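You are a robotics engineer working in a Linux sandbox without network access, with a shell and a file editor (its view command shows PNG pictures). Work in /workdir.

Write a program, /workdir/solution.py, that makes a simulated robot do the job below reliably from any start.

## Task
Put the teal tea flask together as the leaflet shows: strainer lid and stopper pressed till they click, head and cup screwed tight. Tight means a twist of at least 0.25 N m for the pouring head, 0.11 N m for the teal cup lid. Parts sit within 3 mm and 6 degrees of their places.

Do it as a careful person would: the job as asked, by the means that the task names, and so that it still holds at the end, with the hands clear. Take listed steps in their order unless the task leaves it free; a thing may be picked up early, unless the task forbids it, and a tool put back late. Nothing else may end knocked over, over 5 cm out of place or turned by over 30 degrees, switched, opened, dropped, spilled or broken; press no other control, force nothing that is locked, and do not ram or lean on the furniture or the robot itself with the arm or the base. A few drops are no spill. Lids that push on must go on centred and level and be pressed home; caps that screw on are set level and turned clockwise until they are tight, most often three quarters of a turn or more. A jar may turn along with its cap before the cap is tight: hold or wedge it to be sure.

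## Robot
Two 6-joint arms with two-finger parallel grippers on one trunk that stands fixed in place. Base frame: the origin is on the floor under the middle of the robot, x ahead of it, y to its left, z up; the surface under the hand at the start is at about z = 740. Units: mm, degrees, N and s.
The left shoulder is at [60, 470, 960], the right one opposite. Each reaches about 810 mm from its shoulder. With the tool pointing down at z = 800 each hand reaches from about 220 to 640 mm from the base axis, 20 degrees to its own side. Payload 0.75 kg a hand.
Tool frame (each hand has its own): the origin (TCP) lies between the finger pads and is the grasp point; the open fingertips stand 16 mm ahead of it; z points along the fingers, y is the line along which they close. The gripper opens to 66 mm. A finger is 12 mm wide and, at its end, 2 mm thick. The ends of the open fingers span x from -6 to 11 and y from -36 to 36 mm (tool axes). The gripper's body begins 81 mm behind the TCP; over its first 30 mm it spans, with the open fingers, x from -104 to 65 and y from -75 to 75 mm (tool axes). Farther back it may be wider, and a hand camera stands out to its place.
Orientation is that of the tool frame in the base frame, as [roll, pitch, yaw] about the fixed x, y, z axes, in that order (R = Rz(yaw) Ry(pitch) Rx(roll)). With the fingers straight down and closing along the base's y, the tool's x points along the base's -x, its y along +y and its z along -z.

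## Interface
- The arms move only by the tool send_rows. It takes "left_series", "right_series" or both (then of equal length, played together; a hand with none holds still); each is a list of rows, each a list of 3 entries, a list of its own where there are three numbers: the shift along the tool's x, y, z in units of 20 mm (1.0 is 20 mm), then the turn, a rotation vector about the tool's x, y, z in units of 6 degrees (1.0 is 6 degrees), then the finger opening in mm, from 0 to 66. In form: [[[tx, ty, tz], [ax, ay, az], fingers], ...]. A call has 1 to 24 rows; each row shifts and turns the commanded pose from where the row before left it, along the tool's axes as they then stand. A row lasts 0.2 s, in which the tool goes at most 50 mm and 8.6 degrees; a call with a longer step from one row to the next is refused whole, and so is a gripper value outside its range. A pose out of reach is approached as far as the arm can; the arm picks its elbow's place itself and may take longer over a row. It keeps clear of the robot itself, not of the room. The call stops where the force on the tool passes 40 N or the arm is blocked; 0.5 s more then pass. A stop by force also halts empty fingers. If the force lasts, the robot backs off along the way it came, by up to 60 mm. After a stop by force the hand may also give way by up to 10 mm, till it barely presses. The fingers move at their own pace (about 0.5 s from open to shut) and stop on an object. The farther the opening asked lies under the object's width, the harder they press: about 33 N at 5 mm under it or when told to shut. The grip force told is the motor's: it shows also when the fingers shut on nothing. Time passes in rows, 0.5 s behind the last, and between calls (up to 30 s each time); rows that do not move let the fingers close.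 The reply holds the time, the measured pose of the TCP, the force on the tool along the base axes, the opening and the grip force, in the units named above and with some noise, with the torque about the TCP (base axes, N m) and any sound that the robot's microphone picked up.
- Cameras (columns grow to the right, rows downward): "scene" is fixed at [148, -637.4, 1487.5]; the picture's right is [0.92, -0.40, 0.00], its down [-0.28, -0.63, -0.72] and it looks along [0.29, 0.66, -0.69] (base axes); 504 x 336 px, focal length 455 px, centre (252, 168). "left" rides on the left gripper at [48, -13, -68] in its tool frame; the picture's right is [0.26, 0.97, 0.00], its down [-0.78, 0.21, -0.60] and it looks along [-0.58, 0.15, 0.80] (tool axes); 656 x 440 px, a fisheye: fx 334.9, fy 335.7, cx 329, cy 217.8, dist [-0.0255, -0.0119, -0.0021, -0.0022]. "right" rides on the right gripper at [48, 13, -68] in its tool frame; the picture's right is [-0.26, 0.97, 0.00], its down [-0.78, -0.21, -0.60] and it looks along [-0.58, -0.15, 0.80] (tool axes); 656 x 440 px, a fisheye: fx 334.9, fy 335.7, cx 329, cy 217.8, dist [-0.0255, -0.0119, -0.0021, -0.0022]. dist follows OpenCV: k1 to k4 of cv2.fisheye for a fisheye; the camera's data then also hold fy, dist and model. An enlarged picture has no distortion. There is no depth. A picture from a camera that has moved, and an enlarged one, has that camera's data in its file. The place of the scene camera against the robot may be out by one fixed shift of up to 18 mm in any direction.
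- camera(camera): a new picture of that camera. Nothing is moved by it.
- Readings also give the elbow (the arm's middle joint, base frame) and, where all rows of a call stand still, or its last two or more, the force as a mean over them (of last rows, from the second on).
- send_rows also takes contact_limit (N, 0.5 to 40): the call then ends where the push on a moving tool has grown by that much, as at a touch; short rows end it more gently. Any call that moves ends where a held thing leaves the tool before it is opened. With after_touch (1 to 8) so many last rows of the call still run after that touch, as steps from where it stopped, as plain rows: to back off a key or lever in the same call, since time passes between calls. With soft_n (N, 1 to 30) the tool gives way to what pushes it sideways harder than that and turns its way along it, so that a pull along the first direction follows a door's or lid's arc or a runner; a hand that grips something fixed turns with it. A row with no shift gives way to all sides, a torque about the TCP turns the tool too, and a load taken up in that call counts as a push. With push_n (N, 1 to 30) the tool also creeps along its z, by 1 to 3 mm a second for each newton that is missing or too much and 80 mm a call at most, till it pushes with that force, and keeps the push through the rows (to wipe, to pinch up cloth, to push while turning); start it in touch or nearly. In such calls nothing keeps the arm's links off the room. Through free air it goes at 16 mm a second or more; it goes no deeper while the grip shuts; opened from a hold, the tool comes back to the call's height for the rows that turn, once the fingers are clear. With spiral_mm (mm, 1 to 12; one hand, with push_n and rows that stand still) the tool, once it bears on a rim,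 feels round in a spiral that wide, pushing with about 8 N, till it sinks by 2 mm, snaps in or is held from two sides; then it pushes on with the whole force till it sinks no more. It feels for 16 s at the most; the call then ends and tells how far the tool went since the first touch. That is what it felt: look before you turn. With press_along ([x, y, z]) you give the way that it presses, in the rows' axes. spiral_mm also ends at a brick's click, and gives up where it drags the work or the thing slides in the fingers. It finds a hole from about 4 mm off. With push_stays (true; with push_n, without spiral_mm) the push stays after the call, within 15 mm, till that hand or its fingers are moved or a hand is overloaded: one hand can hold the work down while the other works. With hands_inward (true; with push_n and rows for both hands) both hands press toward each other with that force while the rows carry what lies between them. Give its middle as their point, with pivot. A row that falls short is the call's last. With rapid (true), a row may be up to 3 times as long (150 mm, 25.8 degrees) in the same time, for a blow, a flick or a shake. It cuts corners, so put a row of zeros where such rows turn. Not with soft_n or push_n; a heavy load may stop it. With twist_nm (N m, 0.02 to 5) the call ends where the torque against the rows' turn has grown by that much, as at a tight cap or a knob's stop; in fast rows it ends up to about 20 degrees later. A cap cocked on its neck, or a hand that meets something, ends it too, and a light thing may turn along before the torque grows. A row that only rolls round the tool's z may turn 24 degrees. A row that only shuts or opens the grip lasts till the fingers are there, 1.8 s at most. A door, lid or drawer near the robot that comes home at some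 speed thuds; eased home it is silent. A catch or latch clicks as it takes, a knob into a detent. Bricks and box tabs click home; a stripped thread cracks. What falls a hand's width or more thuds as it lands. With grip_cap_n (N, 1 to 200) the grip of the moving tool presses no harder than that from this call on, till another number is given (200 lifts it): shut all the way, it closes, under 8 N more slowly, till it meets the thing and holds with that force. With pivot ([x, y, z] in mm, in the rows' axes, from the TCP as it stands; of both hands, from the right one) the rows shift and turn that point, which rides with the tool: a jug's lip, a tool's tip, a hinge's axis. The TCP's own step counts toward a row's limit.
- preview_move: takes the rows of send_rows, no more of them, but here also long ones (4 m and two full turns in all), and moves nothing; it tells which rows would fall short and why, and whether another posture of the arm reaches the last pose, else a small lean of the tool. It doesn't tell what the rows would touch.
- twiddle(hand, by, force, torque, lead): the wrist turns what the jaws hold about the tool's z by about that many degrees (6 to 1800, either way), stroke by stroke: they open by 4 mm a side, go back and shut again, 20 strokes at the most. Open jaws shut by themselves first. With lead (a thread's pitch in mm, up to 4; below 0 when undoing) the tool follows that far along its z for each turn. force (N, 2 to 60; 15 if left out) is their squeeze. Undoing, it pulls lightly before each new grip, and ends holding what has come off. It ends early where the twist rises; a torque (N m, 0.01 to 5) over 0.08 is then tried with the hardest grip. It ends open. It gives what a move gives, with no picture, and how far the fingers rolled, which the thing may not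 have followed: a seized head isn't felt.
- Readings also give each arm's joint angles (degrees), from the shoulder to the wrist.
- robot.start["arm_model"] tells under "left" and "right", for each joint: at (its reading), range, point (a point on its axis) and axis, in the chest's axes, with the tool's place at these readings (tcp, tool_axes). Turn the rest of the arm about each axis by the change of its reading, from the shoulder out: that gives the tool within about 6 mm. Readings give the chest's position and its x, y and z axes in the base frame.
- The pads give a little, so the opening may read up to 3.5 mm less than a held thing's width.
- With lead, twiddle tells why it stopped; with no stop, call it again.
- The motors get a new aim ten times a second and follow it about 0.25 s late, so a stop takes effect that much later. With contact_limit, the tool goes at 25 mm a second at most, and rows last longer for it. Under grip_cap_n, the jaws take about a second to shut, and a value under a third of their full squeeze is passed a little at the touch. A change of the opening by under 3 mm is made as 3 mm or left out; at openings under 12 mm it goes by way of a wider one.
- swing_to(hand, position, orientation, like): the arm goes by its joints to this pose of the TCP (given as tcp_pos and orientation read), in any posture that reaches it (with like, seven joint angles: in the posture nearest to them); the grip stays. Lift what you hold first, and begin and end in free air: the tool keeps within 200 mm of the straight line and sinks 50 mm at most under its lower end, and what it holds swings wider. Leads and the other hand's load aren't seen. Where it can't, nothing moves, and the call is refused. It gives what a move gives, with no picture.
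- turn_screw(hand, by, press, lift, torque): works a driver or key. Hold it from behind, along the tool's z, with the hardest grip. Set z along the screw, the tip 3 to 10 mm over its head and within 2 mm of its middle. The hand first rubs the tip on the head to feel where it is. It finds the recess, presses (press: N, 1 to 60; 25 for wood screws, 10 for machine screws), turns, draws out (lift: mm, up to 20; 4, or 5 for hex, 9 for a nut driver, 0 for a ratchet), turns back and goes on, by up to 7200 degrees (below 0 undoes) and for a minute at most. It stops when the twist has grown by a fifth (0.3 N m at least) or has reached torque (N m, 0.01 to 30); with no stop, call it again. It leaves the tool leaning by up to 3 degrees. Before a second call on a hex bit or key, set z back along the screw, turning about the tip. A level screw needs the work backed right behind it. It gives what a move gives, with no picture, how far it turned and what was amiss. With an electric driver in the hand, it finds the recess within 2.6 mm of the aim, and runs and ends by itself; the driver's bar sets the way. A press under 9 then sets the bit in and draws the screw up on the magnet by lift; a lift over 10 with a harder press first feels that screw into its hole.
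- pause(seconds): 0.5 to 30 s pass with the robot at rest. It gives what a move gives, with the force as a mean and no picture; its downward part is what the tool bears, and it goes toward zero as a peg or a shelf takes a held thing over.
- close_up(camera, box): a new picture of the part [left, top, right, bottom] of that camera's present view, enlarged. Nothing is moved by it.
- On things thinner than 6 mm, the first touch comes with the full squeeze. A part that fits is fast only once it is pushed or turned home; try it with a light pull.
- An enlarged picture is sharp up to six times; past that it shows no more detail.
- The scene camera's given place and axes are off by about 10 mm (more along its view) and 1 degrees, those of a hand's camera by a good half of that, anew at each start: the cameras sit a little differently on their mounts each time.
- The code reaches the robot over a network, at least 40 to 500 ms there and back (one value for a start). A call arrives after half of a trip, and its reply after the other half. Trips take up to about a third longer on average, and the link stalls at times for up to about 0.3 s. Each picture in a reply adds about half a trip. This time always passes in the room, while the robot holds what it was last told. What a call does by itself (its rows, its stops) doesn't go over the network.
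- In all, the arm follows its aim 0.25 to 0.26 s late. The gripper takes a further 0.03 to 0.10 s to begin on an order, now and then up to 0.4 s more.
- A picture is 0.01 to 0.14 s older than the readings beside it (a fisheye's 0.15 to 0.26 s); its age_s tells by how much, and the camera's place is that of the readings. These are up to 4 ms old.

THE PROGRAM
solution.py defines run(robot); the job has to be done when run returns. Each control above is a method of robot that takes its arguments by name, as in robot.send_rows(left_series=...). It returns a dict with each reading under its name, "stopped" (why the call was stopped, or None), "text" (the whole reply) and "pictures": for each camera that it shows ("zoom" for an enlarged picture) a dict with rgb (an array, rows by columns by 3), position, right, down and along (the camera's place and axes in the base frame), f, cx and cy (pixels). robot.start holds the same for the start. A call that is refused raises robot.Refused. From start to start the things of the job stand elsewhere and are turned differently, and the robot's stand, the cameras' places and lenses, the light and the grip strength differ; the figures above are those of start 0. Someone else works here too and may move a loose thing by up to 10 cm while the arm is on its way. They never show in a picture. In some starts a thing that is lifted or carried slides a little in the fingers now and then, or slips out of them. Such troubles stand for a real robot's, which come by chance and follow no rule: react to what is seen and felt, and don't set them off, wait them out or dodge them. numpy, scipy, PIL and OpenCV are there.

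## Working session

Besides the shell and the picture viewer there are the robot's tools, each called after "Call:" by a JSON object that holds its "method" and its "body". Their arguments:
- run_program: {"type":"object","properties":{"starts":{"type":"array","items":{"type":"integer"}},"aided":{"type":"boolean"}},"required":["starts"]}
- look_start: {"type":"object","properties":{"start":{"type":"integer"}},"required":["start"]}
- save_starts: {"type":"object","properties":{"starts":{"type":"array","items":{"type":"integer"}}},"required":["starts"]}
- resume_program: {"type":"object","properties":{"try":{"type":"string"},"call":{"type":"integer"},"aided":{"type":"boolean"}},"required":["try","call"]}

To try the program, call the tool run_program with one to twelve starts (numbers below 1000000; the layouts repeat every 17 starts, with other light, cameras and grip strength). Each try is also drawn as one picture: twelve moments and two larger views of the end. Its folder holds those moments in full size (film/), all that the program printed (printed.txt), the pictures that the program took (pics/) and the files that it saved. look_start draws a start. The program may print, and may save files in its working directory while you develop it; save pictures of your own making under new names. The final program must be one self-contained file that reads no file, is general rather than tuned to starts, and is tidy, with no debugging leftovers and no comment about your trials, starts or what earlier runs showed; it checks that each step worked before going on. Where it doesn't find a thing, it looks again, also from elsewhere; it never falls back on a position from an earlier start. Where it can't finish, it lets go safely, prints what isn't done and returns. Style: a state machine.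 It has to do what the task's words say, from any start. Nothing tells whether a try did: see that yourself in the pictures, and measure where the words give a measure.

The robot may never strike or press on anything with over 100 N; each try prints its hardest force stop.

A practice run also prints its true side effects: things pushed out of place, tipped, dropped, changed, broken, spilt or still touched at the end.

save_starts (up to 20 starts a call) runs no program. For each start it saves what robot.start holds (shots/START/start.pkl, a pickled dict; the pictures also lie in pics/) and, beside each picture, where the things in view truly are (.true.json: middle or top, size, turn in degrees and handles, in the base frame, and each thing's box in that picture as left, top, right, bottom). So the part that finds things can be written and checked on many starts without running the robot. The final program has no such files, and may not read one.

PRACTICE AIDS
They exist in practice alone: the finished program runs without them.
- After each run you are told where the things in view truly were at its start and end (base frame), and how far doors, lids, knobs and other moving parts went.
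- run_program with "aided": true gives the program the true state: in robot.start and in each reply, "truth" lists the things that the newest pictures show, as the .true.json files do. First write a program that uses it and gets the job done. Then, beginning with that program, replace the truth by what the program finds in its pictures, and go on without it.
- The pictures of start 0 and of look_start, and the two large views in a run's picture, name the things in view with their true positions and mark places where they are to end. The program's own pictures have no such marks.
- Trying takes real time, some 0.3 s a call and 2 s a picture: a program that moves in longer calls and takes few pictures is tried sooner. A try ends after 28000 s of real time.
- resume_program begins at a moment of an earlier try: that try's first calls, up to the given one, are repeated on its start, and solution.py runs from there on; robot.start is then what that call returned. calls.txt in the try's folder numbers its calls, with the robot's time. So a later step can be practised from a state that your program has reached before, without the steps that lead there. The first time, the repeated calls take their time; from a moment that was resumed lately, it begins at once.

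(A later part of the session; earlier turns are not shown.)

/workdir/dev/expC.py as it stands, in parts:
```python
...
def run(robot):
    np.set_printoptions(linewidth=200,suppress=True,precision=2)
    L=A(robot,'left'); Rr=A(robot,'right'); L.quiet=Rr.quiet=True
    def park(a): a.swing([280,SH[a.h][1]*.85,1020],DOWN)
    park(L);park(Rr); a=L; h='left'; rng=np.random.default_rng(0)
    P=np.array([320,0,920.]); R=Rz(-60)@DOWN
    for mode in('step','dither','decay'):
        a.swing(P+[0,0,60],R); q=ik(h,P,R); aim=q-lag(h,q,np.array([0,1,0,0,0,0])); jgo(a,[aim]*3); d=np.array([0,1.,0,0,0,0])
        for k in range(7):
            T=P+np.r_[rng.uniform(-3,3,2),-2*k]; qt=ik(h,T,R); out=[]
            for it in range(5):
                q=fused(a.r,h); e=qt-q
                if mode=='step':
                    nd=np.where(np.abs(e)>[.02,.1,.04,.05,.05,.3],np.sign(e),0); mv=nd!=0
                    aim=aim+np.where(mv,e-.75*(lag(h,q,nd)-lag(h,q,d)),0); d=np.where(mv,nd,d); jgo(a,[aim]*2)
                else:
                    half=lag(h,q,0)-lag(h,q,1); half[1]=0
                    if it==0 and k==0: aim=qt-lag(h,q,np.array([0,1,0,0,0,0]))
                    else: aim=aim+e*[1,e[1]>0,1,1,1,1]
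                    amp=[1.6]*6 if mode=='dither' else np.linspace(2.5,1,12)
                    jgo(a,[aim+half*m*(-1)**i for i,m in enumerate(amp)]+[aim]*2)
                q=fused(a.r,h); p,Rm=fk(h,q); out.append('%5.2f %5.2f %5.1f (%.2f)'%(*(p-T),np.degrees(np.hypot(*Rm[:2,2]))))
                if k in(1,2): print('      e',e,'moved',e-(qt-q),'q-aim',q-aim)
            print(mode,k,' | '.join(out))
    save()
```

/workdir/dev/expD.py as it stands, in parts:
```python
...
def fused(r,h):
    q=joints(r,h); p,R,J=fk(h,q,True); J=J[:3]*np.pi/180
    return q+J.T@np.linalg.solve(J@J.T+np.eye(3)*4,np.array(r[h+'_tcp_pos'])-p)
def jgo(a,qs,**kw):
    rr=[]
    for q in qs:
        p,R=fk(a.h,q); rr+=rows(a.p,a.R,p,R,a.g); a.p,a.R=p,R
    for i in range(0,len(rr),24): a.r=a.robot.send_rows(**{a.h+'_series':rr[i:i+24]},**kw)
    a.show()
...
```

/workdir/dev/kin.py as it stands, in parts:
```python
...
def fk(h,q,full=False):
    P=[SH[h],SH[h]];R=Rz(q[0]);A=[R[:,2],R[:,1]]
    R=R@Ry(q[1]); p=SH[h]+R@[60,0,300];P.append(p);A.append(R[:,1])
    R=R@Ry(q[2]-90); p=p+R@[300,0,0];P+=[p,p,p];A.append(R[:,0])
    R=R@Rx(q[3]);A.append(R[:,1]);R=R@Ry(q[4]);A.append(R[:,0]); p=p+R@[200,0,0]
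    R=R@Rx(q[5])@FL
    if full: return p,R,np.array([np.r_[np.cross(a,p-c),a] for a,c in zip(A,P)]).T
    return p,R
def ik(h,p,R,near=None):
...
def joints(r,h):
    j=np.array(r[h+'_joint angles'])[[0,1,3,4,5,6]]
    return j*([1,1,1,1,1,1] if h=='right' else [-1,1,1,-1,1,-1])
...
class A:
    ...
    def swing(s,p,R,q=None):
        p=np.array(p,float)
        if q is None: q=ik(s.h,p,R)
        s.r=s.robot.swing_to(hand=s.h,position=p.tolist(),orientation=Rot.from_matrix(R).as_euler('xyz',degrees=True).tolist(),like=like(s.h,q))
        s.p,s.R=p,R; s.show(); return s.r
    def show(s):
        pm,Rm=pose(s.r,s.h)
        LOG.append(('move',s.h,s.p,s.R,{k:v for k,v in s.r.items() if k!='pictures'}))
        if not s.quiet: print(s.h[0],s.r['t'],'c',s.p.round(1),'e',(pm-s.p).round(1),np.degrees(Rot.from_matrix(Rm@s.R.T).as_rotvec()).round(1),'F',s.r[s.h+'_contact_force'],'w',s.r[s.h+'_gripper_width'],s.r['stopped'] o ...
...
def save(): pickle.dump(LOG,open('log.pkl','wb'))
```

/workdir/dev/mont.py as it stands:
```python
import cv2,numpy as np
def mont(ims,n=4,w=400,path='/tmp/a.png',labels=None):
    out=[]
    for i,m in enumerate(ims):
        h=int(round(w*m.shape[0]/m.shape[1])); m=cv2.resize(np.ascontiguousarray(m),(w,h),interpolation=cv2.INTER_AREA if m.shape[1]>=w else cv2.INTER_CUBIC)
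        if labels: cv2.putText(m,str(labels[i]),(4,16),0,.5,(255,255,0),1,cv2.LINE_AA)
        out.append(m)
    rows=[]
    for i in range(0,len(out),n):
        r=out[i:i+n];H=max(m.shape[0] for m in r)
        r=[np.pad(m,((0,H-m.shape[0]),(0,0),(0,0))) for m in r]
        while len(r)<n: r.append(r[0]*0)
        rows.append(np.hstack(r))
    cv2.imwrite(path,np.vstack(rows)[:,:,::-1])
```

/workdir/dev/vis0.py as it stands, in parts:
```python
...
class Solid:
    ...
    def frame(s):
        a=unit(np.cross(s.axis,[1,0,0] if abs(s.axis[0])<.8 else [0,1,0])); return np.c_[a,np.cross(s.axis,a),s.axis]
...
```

```bash
cd /workdir; cat runs/011_start3/printed.txt
```

```text
joint 2 0.1
   0.10 [ 0.09  0.79  0.11  0.01  0.21 -0.05] [2.9, -4.4, 2.4]
   0.20 [ 0.09  0.79  0.19  0.01  0.19 -0.05] [1.9, -3.8, 2.2]
   0.30 [ 0.07  0.8   0.49  0.01 -0.02 -0.05] [2.6, -5.0, 1.7]
   0.40 [ 0.04  0.83  0.73 -0.   -0.15 -0.05] [-2.5, 3.9, 0.0]
   0.50 [ 0.02  0.81  0.71 -0.01  0.15 -0.05] [-3.0, 5.8, -0.3]
   0.60 [-0.01  0.83  0.74  0.01  0.07 -0.15] [3.8, -5.0, 1.9]
   0.70 [-0.04  0.83  0.8   0.    0.03 -0.15] [2.6, -5.1, 2.2]
   0.80 [-0.04  0.82  0.95  0.    0.19 -0.15] [-1.8, 3.5, -0.3]
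   0.90 [-0.06  0.82  0.97 -0.01  0.2  -0.15] [0.9, -2.0, 2.5]
   1.00 [-0.06  0.85  1.05 -0.    0.17 -0.15] [3.0, -5.2, 1.6]
   1.10 [-0.07  0.84  1.61 -0.01 -0.16 -0.15] [2.2, -5.4, 1.6]
   1.20 [-0.06  0.85  1.68 -0.   -0.19 -0.15] [1.8, -3.2, 1.6]
   1.30 [-0.04  0.87  2.    0.   -0.49 -0.15] [3.7, -6.3, 3.2]
   1.40 [ 0.04  0.86  2.04 -0.21 -0.45 -0.05] [0.0, -0.1, -0.5]
   1.50 [ 0.05  0.84  2.21 -0.2  -0.46 -0.05] [2.6, -6.4, 1.5]
   1.60 [ 0.05  0.85  2.24 -0.2  -0.44 -0.05] [0.6, -0.9, -1.1]
   1.70 [ 0.07  0.82  1.93 -0.19  0.46 -0.05] [-4.4, 8.2, -1.6]
   1.80 [ 0.07  0.85  1.87 -0.19  0.49 -0.05] [-3.1, 6.3, -0.9]
   1.90 [ 0.05  0.9   1.84 -0.2   0.33 -0.05] [2.8, -3.9, 1.2]
   2.00 [ 0.05  0.88  1.94 -0.2   0.24 -0.05] [1.9, -4.2, 1.7]
   2.10 [ 0.08  0.91  2.02 -0.19  0.15 -0.05] [3.6, -5.0, 2.3]
   2.20 [ 0.08  0.9   2.09 -0.19  0.14 -0.05] [1.9, -4.6, 1.6]
   2.30 [ 0.06  0.92  2.13 -0.2   0.27 -0.05] [-2.7, 4.4, 0.2]
   2.40 [ 0.03  0.92  2.13 -0.11  0.27 -0.05] [-2.2, 3.4, 0.0]
joint 2 -0.1
   2.30 [ 0.03  0.95  2.1  -0.11  0.32 -0.05] [-2.3, 2.8, -0.5]
   2.20 [ 0.03  0.95  2.1  -0.11  0.32 -0.05] [-1.8, 3.3, 0.5]
   2.10 [ 0.03  0.95  2.12 -0.11  0.34 -0.05] [-2.7, 5.2, 0.0]
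   2.00 [ 0.03  0.97  2.41 -0.11  0.02 -0.05] [3.7, -6.1, 2.5]
   1.90 [ 0.03  0.98  2.42 -0.11  0.03 -0.05] [-1.7, 2.0, -0.2]
   1.80 [ 0.03  0.96  2.43 -0.11  0.25 -0.05] [-4.1, 7.2, -2.9]
   1.70 [ 0.03  0.97  2.36 -0.11  0.26 -0.05] [-3.7, 6.3, -0.8]
   1.60 [ 0.01  0.95  2.18 -0.11 -0.01 -0.05] [-0.2, 0.9, 1.0]
   1.50 [ 0.02  0.95  2.2  -0.11 -0.09 -0.05] [-0.7, -0.1, -0.5]
   1.40 [ 0.01  0.95  2.18 -0.12 -0.11 -0.05] [-3.8, 6.6, -1.1]
   1.30 [ 0.01  0.97  2.09 -0.12 -0.   -0.05] [-5.0, 7.5, -2.1]
   1.20 [ 0.03  0.98  1.69 -0.11  0.14 -0.05] [-5.3, 9.0, -2.3]
   1.10 [ 0.02  1.03  1.49 -0.11  0.33 -0.05] [-5.1, 8.1, -2.5]
   1.00 [ 0.03  1.01  1.29 -0.11  0.53 -0.05] [-5.4, 8.7, -1.4]
   0.90 [ 0.03  1.03  1.08  0.09  0.41 -0.05] [0.5, -0.7, 0.5]
   0.80 [ 0.01  1.    1.12 -0.02  0.06 -0.05] [1.4, -4.1, 0.6]
   0.70 [ 0.01  1.02  1.12 -0.02  0.05 -0.05] [0.3, -1.8, 0.7]
   0.60 [ 0.    1.03  1.   -0.02  0.13 -0.05] [-4.8, 9.2, -2.3]
   0.50 [ 0.01  1.07  0.73 -0.01  0.34 -0.05] [-4.7, 9.8, -1.9]
   0.40 [ 0.02  1.06  0.71 -0.01  0.32 -0.05] [-2.3, 4.9, -0.7]
   0.30 [ 0.02  1.07  0.66 -0.01  0.47 -0.05] [-4.6, 9.3, -2.0]
   0.20 [ 0.03  1.09  0.59 -0.01 -0.01 -0.05] [0.5, -1.9, 0.4]
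   0.10 [ 0.03  1.08  0.63 -0.01 -0.06 -0.05] [0.3, -1.6, -0.2]
   0.00 [ 0.04  1.08  0.64 -0.   -0.06 -0.05] [0.6, -1.9, 1.2]
joint 4 0.1
   0.10 [ 0.04  1.06 -0.02 -0.    0.29 -0.05] [2.9, -4.5, 1.0]
   0.20 [ 0.04  1.07  0.07 -0.    0.28 -0.05] [1.7, -5.5, 2.3]
   0.30 [ 0.02  1.09  0.11 -0.01  0.21 -0.05] [3.8, -5.4, 1.9]
   0.40 [ 0.02  1.09  0.18 -0.01  0.18 -0.05] [2.9, -4.7, 2.6]
   0.50 [ 0.03  1.08 -0.29 -0.01  1.12 -0.05] [-5.9, 10.8, -2.0]
   0.60 [ 0.03  1.12 -0.37 -0.01  1.17 -0.05] [0.5, 0.5, 1.5]
   0.70 [ 0.03  1.13 -0.37 -0.01  1.16 -0.05] [0.7, -0.7, 1.3]
   0.80 [ 0.01  1.11 -0.31 -0.01  1.13 -0.05] [-2.4, 4.8, -0.8]
   0.90 [-0.01  1.14 -0.36  0.02  1.16 -0.05] [-0.5, -0.7, 1.3]
   1.00 [-0.03  1.14  0.02  0.01  0.95 -0.05] [2.9, -4.2, 1.0]
   1.10 [-0.03  1.16  0.13  0.01  0.95 -0.05] [-0.9, 2.1, 0.3]
   1.20 [-0.04  1.16 -0.01  0.    1.51 -0.05] [-4.6, 8.5, -2.4]
joint 4 -0.1
   1.10 [-0.04  1.16 -0.08  0.    1.64 -0.05] [-5.0, 9.3, -1.5]
   1.00 [-0.04  1.18 -0.15  0.    1.65 -0.05] [-5.3, 8.1, -3.5]
   0.90 [-0.03  1.19 -0.15  0.01  1.64 -0.05] [-3.5, 7.9, -1.0]
   0.80 [ 0.07  1.22 -0.24 -0.19  1.31 -0.05] [0.6, -4.0, 1.9]
   0.70 [ 0.08  1.23 -0.22 -0.19  1.31 -0.05] [-1.0, -0.2, 1.2]
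   0.60 [ 0.08  1.23 -0.21 -0.19  1.22 -0.05] [1.0, -1.4, 0.2]
   0.50 [ 0.04  1.24  0.09  0.1   0.61 -0.05] [3.2, -5.6, 1.9]
   0.40 [ 0.03  1.24  0.09  0.09  0.62 -0.05] [-1.7, 4.5, -0.5]
   0.30 [ 0.03  1.25  0.08  0.09  0.61 -0.05] [-2.2, 4.1, -0.8]
   0.20 [ 0.02  1.26  0.04  0.09  0.65 -0.05] [-1.8, 3.6, -1.1]
   0.10 [ 0.04  1.22  0.09 -0.1   0.32 -0.05] [3.9, -5.4, 1.7]
   0.00 [ 0.03  1.23  0.09 -0.11  0.33 -0.05] [-0.5, -0.3, 0.1]
joint 0 0.04
   0.04 [ 0.01  1.25 -0.1  -0.11  0.32 -0.05] [2.7, -5.9, 2.4]
   0.08 [ 0.02  1.26 -0.09 -0.11  0.33 -0.05] [1.9, -4.9, 1.6]
   0.12 [ 0.02  1.25 -0.03 -0.11  0.3  -0.05] [3.2, -3.7, 1.4]
   0.16 [ 0.03  1.25 -0.02 -0.11  0.3  -0.05] [-0.4, 1.7, -0.2]
   0.20 [ 0.12  1.24  0.   -0.11  0.33 -0.05] [1.5, -4.4, 1.2]
   0.24 [ 0.13  1.25  0.02 -0.11  0.34  0.05] [-0.2, -0.5, 0.8]
   0.28 [ 0.14  1.26  0.01 -0.1   0.33  0.05] [0.3, 0.5, 0.3]
   0.32 [ 0.22  1.26  0.06 -0.11  0.27  0.05] [0.4, -2.8, 1.0]
   0.36 [ 0.22  1.23  0.11 -0.11  0.25  0.05] [-0.2, -0.1, -0.7]
   0.40 [ 0.27  1.25  0.11 -0.09  0.23  0.15] [3.3, -5.8, 1.2]
   0.44 [ 0.38  1.26  0.12 -0.09  0.24  0.25] [3.8, -6.4, 1.8]
   0.48 [ 0.51  1.28  0.19 -0.11  0.19  0.25] [-2.8, 3.1, -1.4]
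joint 0 -0.04
   0.44 [ 0.52  1.3   0.13 -0.11  0.23  0.15] [0.2, 0.6, 0.8]
   0.40 [ 0.52  1.28  0.18 -0.11  0.19  0.05] [-1.7, 0.8, -0.3]
   0.36 [ 0.52  1.31  0.13 -0.11  0.22  0.05] [-3.6, 7.2, -1.4]
   0.32 [ 0.51  1.3   0.11 -0.11  0.21  0.05] [-2.9, 5.5, -1.1]
   0.28 [ 0.47  1.29  0.1  -0.09  0.2   0.15] [-1.0, 1.8, -0.9]
   0.24 [ 0.4   1.27  0.07 -0.08  0.28  0.15] [-1.9, 2.9, -1.0]
   0.20 [ 0.27  1.29  0.03 -0.09  0.32  0.15] [-4.0, 8.8, -1.1]
   0.16 [ 0.26  1.28  0.   -0.1   0.31  0.15] [-4.4, 8.4, -1.1]
   0.12 [ 0.23  1.31 -0.06 -0.11  0.33  0.15] [-1.7, 3.2, -0.3]
   0.08 [ 0.22  1.32 -0.08 -0.11  0.35  0.15] [-0.9, 2.0, -0.7]
   0.04 [ 0.22  1.31 -0.08 -0.11  0.36  0.15] [-0.9, 3.7, -1.5]
   0.00 [ 0.21  1.32 -0.09 -0.11  0.35  0.15] [-0.7, 2.3, -0.4]
joint 5 0.2
   0.20 [ 0.12  1.34 -0.49 -0.11  0.64  0.15] [2.4, -4.8, 1.2]
   0.40 [ 0.09  1.32 -0.41 -0.08  0.43  0.25] [3.2, -4.8, 2.3]
   0.60 [ 0.08  1.36 -0.29 -0.09  0.33  0.25] [3.4, -5.4, 2.0]
   0.80 [ 0.04  1.31 -0.01 -0.1   0.23  0.45] [2.1, -4.1, 1.7]
   1.00 [ 0.03  1.32 -0.01 -0.11  0.23  0.75] [3.1, -5.0, 1.6]
   1.20 [ 0.03  1.33  0.02 -0.11  0.25  1.05] [3.0, -4.8, 0.4]
   1.40 [ 0.03  1.31  0.08 -0.11  0.23  1.15] [1.5, -1.6, 0.9]
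   1.60 [ 0.04  1.3   0.1  -0.1   0.25  1.45] [-2.1, 3.9, -1.4]
joint 1 0.2
   0.20 [ 0.04  1.34  0.22 -0.   -0.05  0.05] [2.9, -6.5, 2.4]
   0.40 [-0.02  1.31  0.3  -0.12 -0.06  0.15] [-2.2, 3.0, -0.6]
   0.60 [-0.01  1.35  0.25 -0.12 -0.03  0.15] [-1.3, 3.1, 0.1]
   0.80 [ 0.01  1.48  0.19 -0.12  0.2   0.15] [-5.2, 8.9, -1.1]
   1.00 [ 0.    1.61  0.11 -0.12  0.1   0.15] [-4.0, 8.3, -0.4]
   1.20 [ 0.02  1.72  0.09 -0.11  0.13  0.15] [-0.5, 0.4, 1.7]
   1.40 [ 0.01  1.77  0.14 -0.11  0.05  0.15] [-1.7, 1.3, 2.0]
   1.60 [ 0.01  2.03  0.14  0.09 -0.13  0.05] [-2.6, 4.1, 0.6]
   1.80 [0.02 2.58 0.14 0.09 0.25 0.05] [-5.2, 10.7, -1.2]
   2.00 [0.02 2.66 0.09 0.09 0.3  0.05] [-4.0, 7.9, -0.2]
```

```bash
cd /workdir
python3 - <<'E'
import sys,pickle,cv2,numpy as np; sys.path.insert(0,'/workdir/dev')
from mont import mont
ims=[];lab=[]
for st in (9,13):
  L=pickle.load(open(f'/workdir/runs/006_start{st}/log.pkl','rb'))
  for e in L:
    if e[0]=='pic' and 5<e[4][e[1]+'_gripper_width']<55:
        ims.append((255*(e[3]['rgb']/255.)**.6).astype('uint8')); lab.append(f"{st} {e[1]} {e[4][e[1]+'_gripper_width']}")
mont(ims,3,520,labels=lab)
E
```

```text
(no output)
```

View /tmp/a.png

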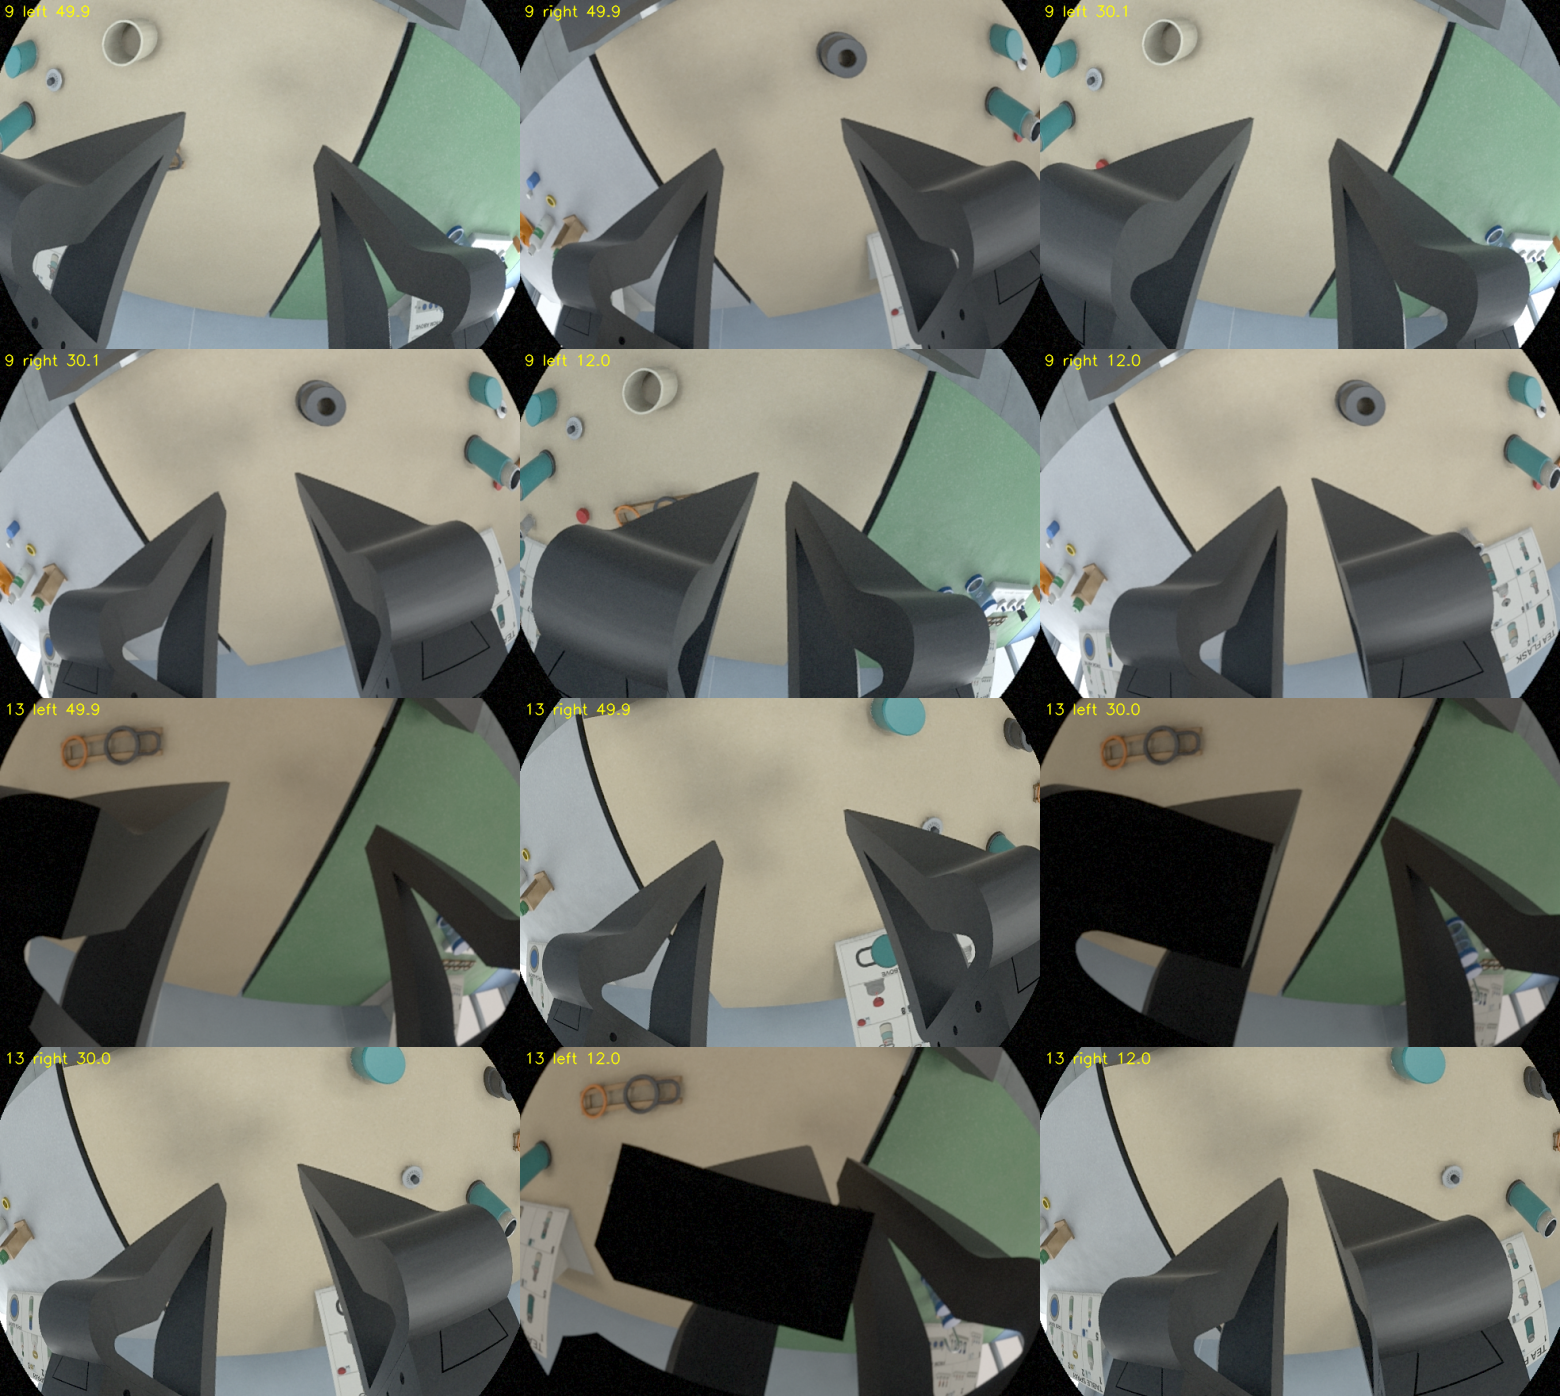

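```bash
mkdir -p /workdir/src; cd /workdir/src; cat > a_base.py <<'E'
"""Puts the tea flask together with two arms, guided by the two hand cameras.

Units are mm, degrees and N. Positions are in the base frame unless named otherwise.
"""
import cv2
import numpy as np
from scipy.ndimage import gaussian_filter1d
from scipy.spatial import ConvexHull
from scipy.spatial.transform import Rotation

TABLE = 740.0
UP = np.array([0.0, 0.0, 1.0])


class Trouble(Exception):
    """A step has not worked; the state machine decides what comes next."""


# ---------------------------------------------------------------- kinematics

SIGN = {"left": 1, "right": -1}
SHOULDER = {side: np.array([60.0, 470.0 * sign, 960.0]) for side, sign in SIGN.items()}
FLANGE = np.array([[0.0, 0, 1], [0, 1, 0], [-1, 0, 0]])
JOINT_LOW = np.array([-170, -98, 22, -170, -100, -168])
JOINT_HIGH = np.array([170, 66, 165, 170, 120, 168])


def unit(v):
    return v / np.linalg.norm(v, axis=-1, keepdims=True)


def turn(vector):
    return Rotation.from_rotvec(vector).as_matrix()


def spin(axis, degrees):
    """Rotation about the x (0), y (1) or z (2) axis."""
    c, s = np.cos(np.radians(degrees)), np.sin(np.radians(degrees))
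    i, j = (axis + 1) % 3, (axis + 2) % 3
    matrix = np.eye(3)
    matrix[i, i], matrix[j, j], matrix[i, j], matrix[j, i] = c, c, -s, s
    return matrix


def heading(v):
    return np.degrees(np.arctan2(v[1], v[0]))


def wrap(degrees):
    return (degrees + 180) % 360 - 180


def tilt(axis):
    return np.degrees(np.arccos(np.clip(axis[2], -1, 1)))


def leaning(yaw, pitch):
    """Tool axes with the fingers down and then swung by pitch toward the heading yaw."""
    return spin(2, yaw) @ spin(1, -pitch) @ np.diag([-1.0, 1, -1])


def chain(side, q):
    """The TCP, the tool's axes, and a point and the axis of each joint."""
    shoulder = SHOULDER[side]
    waist = spin(2, q[0])
    upper = waist @ spin(1, q[1])
    fore = upper @ spin(1, q[2] - 90)
    rolled = fore @ spin(0, q[3])
    hand = rolled @ spin(1, q[4])
    elbow = shoulder + upper @ [60, 0, 300]
    wrist = elbow + 300 * fore[:, 0]
    points = np.array([shoulder, shoulder, elbow, wrist, wrist, wrist])
    axes = np.array([UP, waist[:, 1], waist[:, 1], fore[:, 0], rolled[:, 1], hand[:, 0]])
    return wrist + 200 * hand[:, 0], hand @ spin(0, q[5]) @ FLANGE, points, axes


def forward(side, q):
    return chain(side, q)[:2]


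def jacobian(side, q, point=None):
    """How a point that rides with the tool moves, in mm for each radian of the joints."""
    tcp, _, points, axes = chain(side, q)
    return np.cross(axes, (tcp if point is None else point) - points).T


def inverse(side, p, R):
    """Joint angles with the elbow up and the forearm rolled least, or None out of reach."""
    wrist = p - 200 * R[:, 2] - SHOULDER[side]
    out, distance, upper = np.hypot(*wrist[:2]), np.linalg.norm(wrist), np.hypot(60, 300)
    cosine = (upper ** 2 + distance ** 2 - 300 ** 2) / (2 * upper * distance)
    if abs(cosine) > 1:
        return None
    rise = np.arctan2(wrist[2], out) + np.arccos(cosine)
    q0, q1 = heading(wrist), np.degrees(np.arctan2(300, 60) - rise)
    q2 = 90 - q1 - heading([out - upper * np.cos(rise), wrist[2] - upper * np.sin(rise)])
    M = (spin(2, q0) @ spin(1, q1 + q2 - 90)).T @ R @ FLANGE.T
    q3, q4, q5 = heading([-M[2, 0], M[1, 0]]), tilt(M[::-1, 0]), heading([M[0, 2], M[0, 1]])
    if abs(q3) > 90:
        q3, q4, q5 = wrap(q3 + 180), -q4, wrap(q5 + 180)
    return np.array([q0, q1, q2, q3, q4, q5])


def gravity_levers(side, q):
    """Level distance in metres by which the TCP overhangs each joint."""
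    return -jacobian(side, q)[2] / 1000

E
cat > b_vision.py <<'E'

# -------------------------------------------------------------------- shapes

class Shape:
    """A turned part: its outline as (radius, height) corners, and the corners that show as lines."""

    def __init__(self, outline, lines=()):
        self.outline = np.array(outline, float)
        self.lines = lines
        self.step = np.roll(self.outline, -1, 0) - self.outline
        self.normal = unit(np.c_[self.step[:, 1], -self.step[:, 0]])
        before = np.roll(self.step, 1, 0)
        self.convex = before[:, 0] * self.step[:, 1] - before[:, 1] * self.step[:, 0] > 1e-9
        self.radius, self.height = self.outline.max(0)


def tube(outer, inner, height, bevel, lines=()):
    return Shape([(inner + bevel, 0), (outer - bevel, 0), (outer, bevel), (outer, height - bevel),
                  (outer - bevel, height), (inner + bevel, height), (inner, height - bevel),
                  (inner, bevel)], lines)


#SHAPES#


class Solid:
    """A shape at a place: the middle of its underside, and its axis."""

    def __init__(self, shape, foot, axis=UP):
        self.shape, self.foot, self.axis = shape, np.array(foot, float), unit(np.array(axis, float))
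        across = unit(np.cross(self.axis, [1, 0, 0] if abs(self.axis[0]) < 0.8 else [0, 1, 0]))
        self.frame = np.c_[across, np.cross(self.axis, across), self.axis]
        self.middle = self.at(shape.height / 2)
        self.score = 0.0

    def at(self, height):
        return self.foot + self.axis * height

    def carried(self, p, R):
        """The same solid after the frame in which it is given has gone to p, R."""
        return Solid(self.shape, p + R @ self.foot, R @ self.axis)

    def within(self, p, R):
        return self.carried(-R.T @ p, R.T)

    def moved(self, shift, lean=(0, 0)):
        axis = turn(self.frame[:, :2] @ lean) @ self.axis
        return Solid(self.shape, self.middle + shift - axis * self.shape.height / 2, axis)

    def hides(self, eye, points, gap=0.35):
        """Which of the points lie behind this solid as seen from the eye."""
        shape = self.shape
        rays = (eye - points) @ self.frame
        length = np.linalg.norm(rays, axis=1, keepdims=True)
        ox, oy, oz = ((points - self.foot) @ self.frame).T[:, :, None]
        dx, dy, dz = (rays / length).T[:, :, None]
        faces = (shape.outline[:, 0] > 0) | (shape.step[:, 0] != 0)
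        (r0, z0), (dr, dh) = shape.outline[faces].T, shape.step[faces].T
        flat = np.abs(dh) < 1e-6
        with np.errstate(all="ignore"):
            t = (z0[flat] - oz) / dz
            hits = [(t, (np.hypot(ox + t * dx, oy + t * dy) - r0[flat]) / dr[flat])]
            slope = dr[~flat] / dh[~flat]
            radius = r0[~flat] + slope * (oz - z0[~flat])
            a = dx * dx + dy * dy - (slope * dz) ** 2
            b = ox * dx + oy * dy - radius * slope * dz
            root = np.sqrt(b * b - a * (ox * ox + oy * oy - radius * radius))
            for t in ((root - b) / a, (-root - b) / a):
                hits.append((t, (oz + t * dz - z0[~flat]) / dh[~flat]))
            return np.any([((t > gap) & (t < length) & (u > 0) & (u < 1)).any(1) for t, u in hits], 0)

    def contour(self, eye, gap=1.5):
        """Points and tangents of the edges that the eye sees."""
        shape, seen_from = self.shape, (eye - self.foot) @ self.frame
        away, facing = max(np.hypot(*seen_from[:2]), 1e-6), np.arctan2(seen_from[1], seen_from[0])
        points, tangents = [], []
        for i, (r, z) in enumerate(shape.outline):
            before, after, step = shape.normal[i - 1], shape.normal[i], shape.step[i]
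            if r > 0 and (shape.convex[i] or i in shape.lines):
                a = np.linspace(0, 2 * np.pi, int(2 * np.pi * r / gap) + 4, endpoint=False)
                sight = np.c_[away * np.cos(a - facing) - r, np.full(len(a), seen_from[2] - z)]
                first, second = sight @ before > 0, sight @ after > 0
                a = a[first | second if i in shape.lines else first != second]
                points.append(np.c_[r * np.cos(a), r * np.sin(a), np.full(len(a), z)])
                tangents.append(np.c_[-np.sin(a), np.cos(a), 0 * a])
            if after[0] > 0.3 and np.hypot(*step) > 2.5:
                cosine = (r - after[1] * (seen_from[2] - z) / after[0]) / away
                count = int(np.hypot(*step) / gap) + 1
                line = shape.outline[i] + ((np.arange(count) + 0.5) / count)[:, None] * step
                for a in facing + np.arccos(cosine) * np.array([1, -1]) if abs(cosine) < 1 else ():
                    outward = np.array([np.cos(a), np.sin(a)])
                    points.append(np.c_[line[:, :1] * outward, line[:, 1]])
                    tangents.append(np.tile(unit(np.r_[step[0] * outward, step[1]]), (count, 1)))
        points = np.vstack(points) @ self.frame.T + self.foot
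        shown = ~self.hides(eye, points)
        return points[shown], np.vstack(tangents)[shown] @ self.frame.T


class Block:
    """A convex body that may stand in the way of a look."""

    def __init__(self, corners):
        self.planes = ConvexHull(corners).equations

    def hides(self, eye, points):
        start = points @ self.planes[:, :3].T + self.planes[:, 3]
        change = self.planes[:, :3] @ eye + self.planes[:, 3] - start
        with np.errstate(all="ignore"):
            t = -start / change
        enter = np.where(change < 0, t, 0).max(1).clip(0)
        return enter < np.where(change > 0, t, 1).min(1).clip(None, 1)


# -------------------------------------------------------------------- vision

class View:
    """A picture with its camera's place and axes, and the bodies that may hide things in it."""

    def __init__(self, picture, eye, axes, screens=()):
        self.picture, self.eye, self.axes, self.screens = picture, eye, axes, list(screens)
        self.f = picture["f"]
        self.image = cv2.GaussianBlur(16 * np.sqrt(picture["rgb"].astype(np.float32) + 6), (0, 0), 0.8)

    def project(self, points):
        x, y, z = ((np.atleast_2d(points) - self.eye) @ self.axes.T).T
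        lens = self.picture
        if "dist" in lens:
            r = np.hypot(x, y) + 1e-9
            angle = np.arctan2(r, z)
            scale = angle * np.polyval([*lens["dist"][::-1], 1], angle ** 2) / r
        else:
            scale = 1 / np.maximum(z, 1)
        return np.c_[lens["cx"] + self.f * scale * x, lens["cy"] + lens.get("fy", self.f) * scale * y] - 0.5

    def inside(self, pixels, margin=4):
        size = np.array(self.image.shape[1::-1])
        return ((pixels > margin) & (pixels < size - 1 - margin)).all(-1)

    def shows(self, points):
        shown = self.inside(self.project(points))
        for screen in self.screens:
            shown &= ~screen.hides(self.eye, points)
        return shown

    def sample(self, pixels, image=None):
        pixels = pixels.astype(np.float32)
        return cv2.remap(self.image if image is None else image, pixels[..., 0], pixels[..., 1],
                         cv2.INTER_LINEAR, borderMode=cv2.BORDER_REPLICATE)

    def trace(self, points, tangents):
        """Pixels of edge points, and the directions along and across the edge there."""
        pixels = self.project(points)
        along = unit(self.project(points + 0.05 * tangents) - pixels)
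        return pixels, along, np.c_[along[:, 1], -along[:, 0]]

    def edges(self, points, tangents, motions, reach):
        """Picture edges across each point: their offsets, their weights, and how motions shift the point."""
        pixels, along, across = self.trace(points, tangents)
        offsets = np.arange(-reach - 2, reach + 2.1, 0.5)
        grid = pixels[:, None] + offsets[None, :, None] * across[:, None]
        profile = sum(self.sample(grid + k * along[:, None]) for k in (-3, -1.5, 0, 1.5, 3)) / 5
        slope = 2 * np.linalg.norm(gaussian_filter1d(profile, 1.2, axis=1, order=1), axis=2)
        left, mid, right = slope[:, 3:-5], slope[:, 4:-4], slope[:, 5:-3]
        peak = (mid > left) & (mid >= right) & (mid > 1.5)
        places = offsets[4:-4] + peak * 0.25 * (left - right) / np.minimum(left - 2 * mid + right, -1e-6)
        rates = [((self.project(points + 1e-3 * m) - pixels) * across).sum(1) * 1e3 for m in motions]
        return places, peak * mid / (mid + 6), np.array(rates).T

    def edge_maps(self, shrink, blur=0.8):
        """For twelve directions, how clearly an edge lies across that direction at each pixel."""
        small = cv2.resize(self.image, None, fx=1 / shrink, fy=1 / shrink, interpolation=cv2.INTER_AREA)
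        gx, gy = cv2.Sobel(small, cv2.CV_32F, 1, 0) / 8, cv2.Sobel(small, cv2.CV_32F, 0, 1) / 8
        size = np.sqrt((gx * gx + gy * gy).sum(2)) + 1e-3
        shares = [np.linalg.norm(gx * np.cos(a) + gy * np.sin(a), axis=2) / size
                  for a in np.arange(12, dtype=np.float32) * np.pi / 12]
        return np.array([cv2.GaussianBlur(s ** 6 * size / (size + 4), (0, 0), blur) for s in shares])


def direction_bins(across):
    return np.round(np.arctan2(across[:, 1], across[:, 0]) / np.pi * 12).astype(int) % 12


def snap(places, weights, rates, width, prior, offset):
    """The small motion that lays model edges on picture edges, and the share of points that then fit."""
    motion = np.zeros(rates.shape[1])
    for _ in range(5):
        near = weights * np.exp(-0.5 * ((places - (rates @ motion)[:, None]) / width) ** 2)
        total = near.sum(1)
        trust = total / (total + 0.15) * near.max(1)
        pulled = rates.T * trust / (10 * width ** 2)
        motion = np.linalg.solve(pulled @ rates + np.diag(prior),
                                 pulled @ ((near * places).sum(1) / (total + 1e-9)) - prior * offset)
    near = weights * np.exp(-0.5 * (places - (rates @ motion)[:, None]) ** 2)
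    return motion, (near.max(1) > 0.2).mean()


def visible_contour(view, solid, gap=1.5):
    points, tangents = solid.contour(view.eye, gap)
    shown = view.shows(points)
    return points[shown], tangents[shown]


def search(view, solid, span, depth=0.1):
    """Slides the solid across the picture by up to span, and nearer or farther, to where it matches best."""
    points, tangents = visible_contour(view, solid, 2.0)
    if len(points) < 12:
        return solid
    pixels, _, across = view.trace(points, tangents)
    seen, centre = view.axes @ (solid.middle - view.eye), view.project(solid.middle)[0]
    shrink = 3
    reach = int(span * view.f / seen[2] / shrink) + 1
    pad = reach + 60
    maps = np.pad(view.edge_maps(shrink), ((0, 0), (pad, pad), (pad, pad)))
    best = (-1, 1, np.zeros(2))
    for scale in np.arange(1 - depth, 1.001 + depth, 0.02):
        cells = np.round((centre + (pixels - centre) * scale + 0.5) / shrink - 0.5).astype(int) + pad
        total = sum(maps[k, y - reach:y + reach + 1, x - reach:x + reach + 1]
                    for (x, y), k in zip(cells, direction_bins(across)))
        if total.max() > best[0]:
            best = (total.max(), scale, np.array(np.unravel_index(total.argmax(), total.shape))[::-1] - reach)
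    _, scale, shift = best
    seen = np.r_[seen[:2] + shift * shrink * seen[2] / view.f, seen[2]] / scale
    return solid.moved(view.eye + seen @ view.axes - solid.middle)


def fit(view, solid, slack=6.0):
    """Lays the solid's edges on the picture's; slack is how far its axis may be off, in degrees."""
    first_axis, score = solid.axis, 0.0
    prior = np.r_[0.01, 0.01, 0.01, np.full(2, np.radians(slack) ** -2)]
    for reach, width in ((14, 6), (10, 4), (8, 2.5), (5, 1.5), (4, 1), (3, 0.7)):
        points, tangents = visible_contour(view, solid)
        if len(points) < 20:
            score = 0.0
            break
        motions = [*np.eye(3), *(np.cross(solid.frame[:, k], points - solid.middle) for k in (0, 1))]
        offset = np.r_[0, 0, 0, np.cross(first_axis, solid.axis) @ solid.frame[:, :2]]
        motion, score = snap(*view.edges(points, tangents, motions, reach), width, prior, offset)
        solid = solid.moved(motion[:3], motion[3:])
    solid.score = score
    return solid

E
cd ..; python3 - <<'E'
import sys,pickle,numpy as np; sys.path.insert(0,'dev')
from shapes0 import *
par=pickle.load(open('dev/par.pkl','rb'))
for n,p in par.items():
    k={'teal flask body':124/124.8,'pouring head':48.4/48.93}.get(n,1)
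    s=shape(n,p); print(n,[(round(float(a),2),round(float(b),2)) for a,b in s.rz*k],s.marks)
E
```

```text
teal flask body [(0.0, 0.0), (28.02, 0.0), (28.81, 0.79), (28.81, 8.65), (28.02, 9.45), (25.79, 9.45), (25.79, 98.76), (24.4, 100.14), (21.14, 100.14), (21.14, 110.37), (21.31, 110.86), (21.31, 122.8), (20.11, 124.0), (18.6, 124.0), (17.71, 123.11), (17.71, 9.94), (0.0, 9.94)] [5, 8, 14]
grip sleeve [(27.25, 0.0), (28.63, 0.0), (29.5, 0.87), (29.5, 48.99), (28.63, 49.85), (27.25, 49.85), (26.38, 48.99), (26.38, 0.87)] [3, 6]
orange seal [(22.25, 0.0), (25.45, 0.0), (26.0, 0.55), (26.0, 3.58), (25.45, 4.13), (22.25, 4.13), (21.7, 3.58), (21.7, 0.55)] []
carry ring [(22.51, 0.0), (26.87, 0.0), (27.5, 0.63), (27.5, 5.14), (26.87, 5.77), (22.51, 5.77), (21.88, 5.14), (21.88, 0.63)] []
leaf basket [(0.0, 0.0), (15.93, 0.0), (16.61, 0.68), (16.61, 49.57), (19.82, 49.57), (20.5, 50.25), (20.5, 59.23), (19.82, 59.91), (15.35, 59.91), (14.54, 59.11), (14.54, 3.0), (0.0, 3.0)] [9]
strainer lid [(0.0, 0.0), (13.3, 0.0), (14.15, 0.85), (14.15, 5.69), (19.65, 5.69), (20.5, 6.54), (20.5, 8.36), (19.65, 9.21), (6.43, 9.21), (6.43, 20.08), (5.58, 20.93), (0.0, 20.93)] [8]
pouring head [(0.0, 0.0), (27.51, 0.0), (28.69, 1.18), (28.69, 15.84), (27.51, 17.02), (24.64, 17.02), (24.64, 47.23), (23.46, 48.4), (11.84, 48.4), (10.77, 47.33), (10.77, 9.89), (0.0, 9.89)] [9]
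red stopper [(0.0, 0.0), (9.27, 0.0), (10.09, 0.82), (10.09, 6.62), (14.18, 6.62), (15.0, 7.45), (15.0, 17.51), (14.18, 18.33), (0.0, 18.33)] []
teal cup lid [(0.0, 0.0), (28.5, 0.0), (29.0, 0.5), (29.0, 4.61), (29.0, 48.64), (26.77, 50.87), (0.0, 50.87)] [3]
```

```bash
cd /workdir; python3 - <<'E'
s=open('dev/expC.py').read()
s=s[:s.index("    for mode in(")]+'''
    q=ik(h,P,R); a.swing(P+[0,0,60],R); aim=q.copy(); a.swing(P,R)
    def rd(tag): 
        F=np.array(a.r['left_contact_force']); print('   %-8s'%tag,fused(a.r,h)-q,'Fr %.1f Ft %.1f Fz %.1f'%(F@[.48,-.88,0],F@[.88,.48,0],F[2]),a.r['left_torque'])
    Z=[[0,0,0],[0,0,0],66]
    for k in range(6):
        aim[4]+=.15; jgo(a,[aim]); rd('j5 %.2f'%(aim-q)[4])
        for i in range(3): a.r=robot.pause(seconds=.5); rd('pause')
        for i in range(2): a.r=robot.send_rows(left_series=[Z]); rd('zero')
        for i in range(3): a.r=robot.send_rows(left_series=[[[1e-4,0,0],[0,0,0],66]]); rd('tiny')
    save()
'''
open('dev/expD.py','w').write(s)
import sys,pickle,numpy as np; sys.path.insert(0,'dev')
from kin import *
exec(s[:s.index('def jgo')])
for h in('left','right'):
  A_=[]
  for n in range(17):
    r=pickle.load(open(f'shots/{n}/start.pkl','rb')); z=r['pictures'][h]; p,R=fk(h,fused(r,h))
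    A_.append(np.r_[R.T@(z['position']-np.array(r[h+'_tcp_pos'])),R.T@z['right'],R.T@z['down'],R.T@z['along']])
  np.set_printoptions(suppress=True,linewidth=200); print(np.mean(A_,0).round(4),np.std(A_,0).round(4))
E
cat dev/kin.py dev/expD.py > solution.py
```

```text
[ 47.495  -12.4761 -67.2289   0.2571   0.9664   0.0003  -0.775    0.2064  -0.5972  -0.5772   0.1533   0.8021] [0.4918 0.5726 0.1742 0.0009 0.0002 0.001  0.0005 0.0011 0.0007 0.0007 0.0008 0.0005]
[ 47.5977  12.5605 -67.2657  -0.2562   0.9667  -0.0003  -0.7752  -0.2056  -0.5973  -0.5775  -0.1528   0.802 ] [0.2765 0.2608 0.148  0.0009 0.0003 0.0009 0.0005 0.0011 0.0006 0.0006 0.0006 0.0005]
```

Call:
{"method": "run_program", "body": {"starts": [3], "aided": true}}

```text
start 3: the program ran to its end; ended at 65 s after 58 calls; force stops 0; side effects: none; picture: runs/012_start3/film.png
truly, at the start (base frame, mm): teal flask body middle [503.0, -98.0, 802.0], turned 137.0 degrees; grip sleeve middle [306.0, 143.0, 765.0], turned 79.0 degrees; orange seal middle [505.0, 257.0, 754.0], turned -72.0 degrees; carry ring middle [474.0, 352.0, 755.0], turned 108.0 degrees; leaf basket middle [378.0, -97.0, 770.0], turned 15.0 degrees; strainer lid middle [424.0, 143.0, 750.0], turned 48.0 degrees; pouring head middle [470.0, 34.0, 764.0], turned 165.0 degrees; red stopper middle [382.0, -12.0, 749.0], turned 107.0 degrees; teal cup lid middle [405.0, -174.0, 765.0], turned -23.0 degrees; ring rest middle [488.0, 310.0, 746.0], turned -72.0 degrees; leaflet middle [737.0, 8.0, 873.0], turned -86.0 degrees
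truly, at the end (base frame, mm): teal flask body middle [503.0, -98.0, 802.0], turned 137.0 degrees; grip sleeve middle [306.0, 143.0, 765.0], turned 79.0 degrees; orange seal middle [505.0, 257.0, 754.0], turned -72.0 degrees; carry ring middle [474.0, 352.0, 755.0], turned 108.0 degrees; leaf basket middle [378.0, -97.0, 770.0], turned 15.0 degrees; strainer lid middle [424.0, 143.0, 750.0], turned 48.0 degrees; pouring head middle [470.0, 34.0, 764.0], turned 165.0 degrees; red stopper middle [382.0, -12.0, 749.0], turned 107.0 degrees; teal cup lid middle [405.0, -174.0, 765.0], turned -23.0 degrees; ring rest middle [488.0, 310.0, 746.0], turned -72.0 degrees; leaflet middle [737.0, 8.0, 873.0], turned -86.0 degrees
-0.15] Fr -4.6 Ft 0.6 Fz 0.0 [-0.07, -0.03, 0.0]
   j5 0.60  [ 0.02  0.93  0.2  -0.01  0.63 -0.15] Fr 3.9 Ft -0.3 Fz 1.3 [0.05, 0.05, -0.02]
   pause    [ 0.03  0.92  0.27 -0.01  0.61 -0.15] Fr 4.1 Ft -0.2 Fz 1.2 [0.1, 0.06, 0.02]
   pause    [ 0.04  0.93  0.28 -0.01  0.61 -0.15] Fr 3.4 Ft 0.1 Fz 1.8 [0.08, 0.08, -0.01]
   pause    [ 0.03  0.93  0.34 -0.01  0.57 -0.15] Fr 3.2 Ft -0.5 Fz 0.7 [0.07, 0.11, 0.01]
   zero     [ 0.04  0.91  0.4  -0.    0.54 -0.15] Fr 1.0 Ft -0.9 Fz 1.7 [0.05, 0.07, 0.0]
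   zero     [ 0.03  0.92  0.4  -0.01  0.54 -0.15] Fr 2.6 Ft -0.1 Fz 0.7 [0.07, 0.02, 0.01]
   tiny     [ 0.02  0.95  0.44 -0.01  0.56 -0.15] Fr 1.0 Ft 0.8 Fz 1.6 [0.09, 0.06, -0.01]
   tiny     [ 0.02  0.97  0.45 -0.01  0.55 -0.15] Fr 0.5 Ft 0.2 Fz 0.0 [0.06, 0.03, 0.01]
   tiny     [ 0.03  0.98  0.46 -0.01  0.56 -0.15] Fr 1.8 Ft 0.0 Fz 0.9 [0.07, 0.04, -0.02]
   j5 0.75  [ 0.03  0.96  0.51 -0.01  0.52 -0.15] Fr 1.3 Ft 0.2 Fz 1.2 [0.03, 0.03, 0.0]
   pause    [ 0.03  0.96  0.52 -0.01  0.53 -0.15] Fr 1.1 Ft 0.3 Fz 1.2 [0.06, 0.05, -0.01]
   pause    [ 0.04  0.95  0.51 -0.    0.53 -0.15] Fr 1.7 Ft 0.2 Fz 1.1 [0.02, 0.0, 0.01]
   pause    [ 0.04  0.96  0.51 -0.    0.53 -0.15] Fr 0.8 Ft -0.3 Fz 0.2 [0.02, 0.03, 0.01]
   zero     [ 0.04  0.96  0.52 -0.    0.53 -0.15] Fr 0.5 Ft -0.2 Fz 0.3 [0.04, 0.02, -0.02]
   zero     [ 0.04  0.97  0.52 -0.    0.53 -0.15] Fr 0.9 Ft 0.3 Fz -0.3 [0.01, 0.02, -0.03]
   tiny     [ 0.05  0.97  0.53 -0.    0.54 -0.15] Fr 0.8 Ft -0.8 Fz 2.0 [-0.02, 0.01, 0.02]
   tiny     [ 0.05  0.98  0.53 -0.    0.54 -0.15] Fr 1.7 Ft -0.7 Fz 0.5 [0.05, -0.01, 0.02]
   tiny     [ 0.05  0.98  0.53  0.    0.53 -0.15] Fr 0.6 Ft -0.4 Fz -0.3 [0.02, 0.0, 0.02]
   j5 0.90  [ 0.06  0.96  0.59  0.    0.5  -0.15] Fr 4.5 Ft -0.1 Fz 1.9 [0.16, 0.08, 0.0]
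   pause    [ 0.07  0.97  0.61  0.01  0.52 -0.15] Fr 3.7 Ft 0.3 Fz 2.0 [0.14, 0.1, 0.04]
   pause    [ 0.06  0.98  0.63  0.01  0.53 -0.15] Fr 2.8 Ft -0.5 Fz 1.3 [0.12, 0.08, 0.04]
   pause    [ 0.07  0.95  0.72  0.01  0.44 -0.15] Fr 3.0 Ft -0.2 Fz 0.9 [0.1, 0.07, -0.03]
   zero     [ 0.07  0.95  0.73  0.01  0.45 -0.15] Fr 2.4 Ft 0.2 Fz 0.6 [0.13, 0.03, -0.03]
   zero     [ 0.07  0.98  0.74  0.01  0.44 -0.15] Fr 2.1 Ft -0.6 Fz 1.1 [0.13, 0.09, 0.01]
   tiny     [ 0.08  0.99  0.75  0.01  0.45 -0.15] Fr 2.2 Ft 0.3 Fz 1.3 [0.07, 0.06, -0.01]
   tiny     [ 0.09  1.    0.75  0.01  0.44 -0.15] Fr 2.1 Ft -0.1 Fz 1.0 [0.06, 0.06, 0.03]
   tiny     [ 0.09  1.    0.75  0.01  0.44 -0.15] Fr 1.3 Ft 0.1 Fz 0.3 [0.09, 0.04, 0.03]
```

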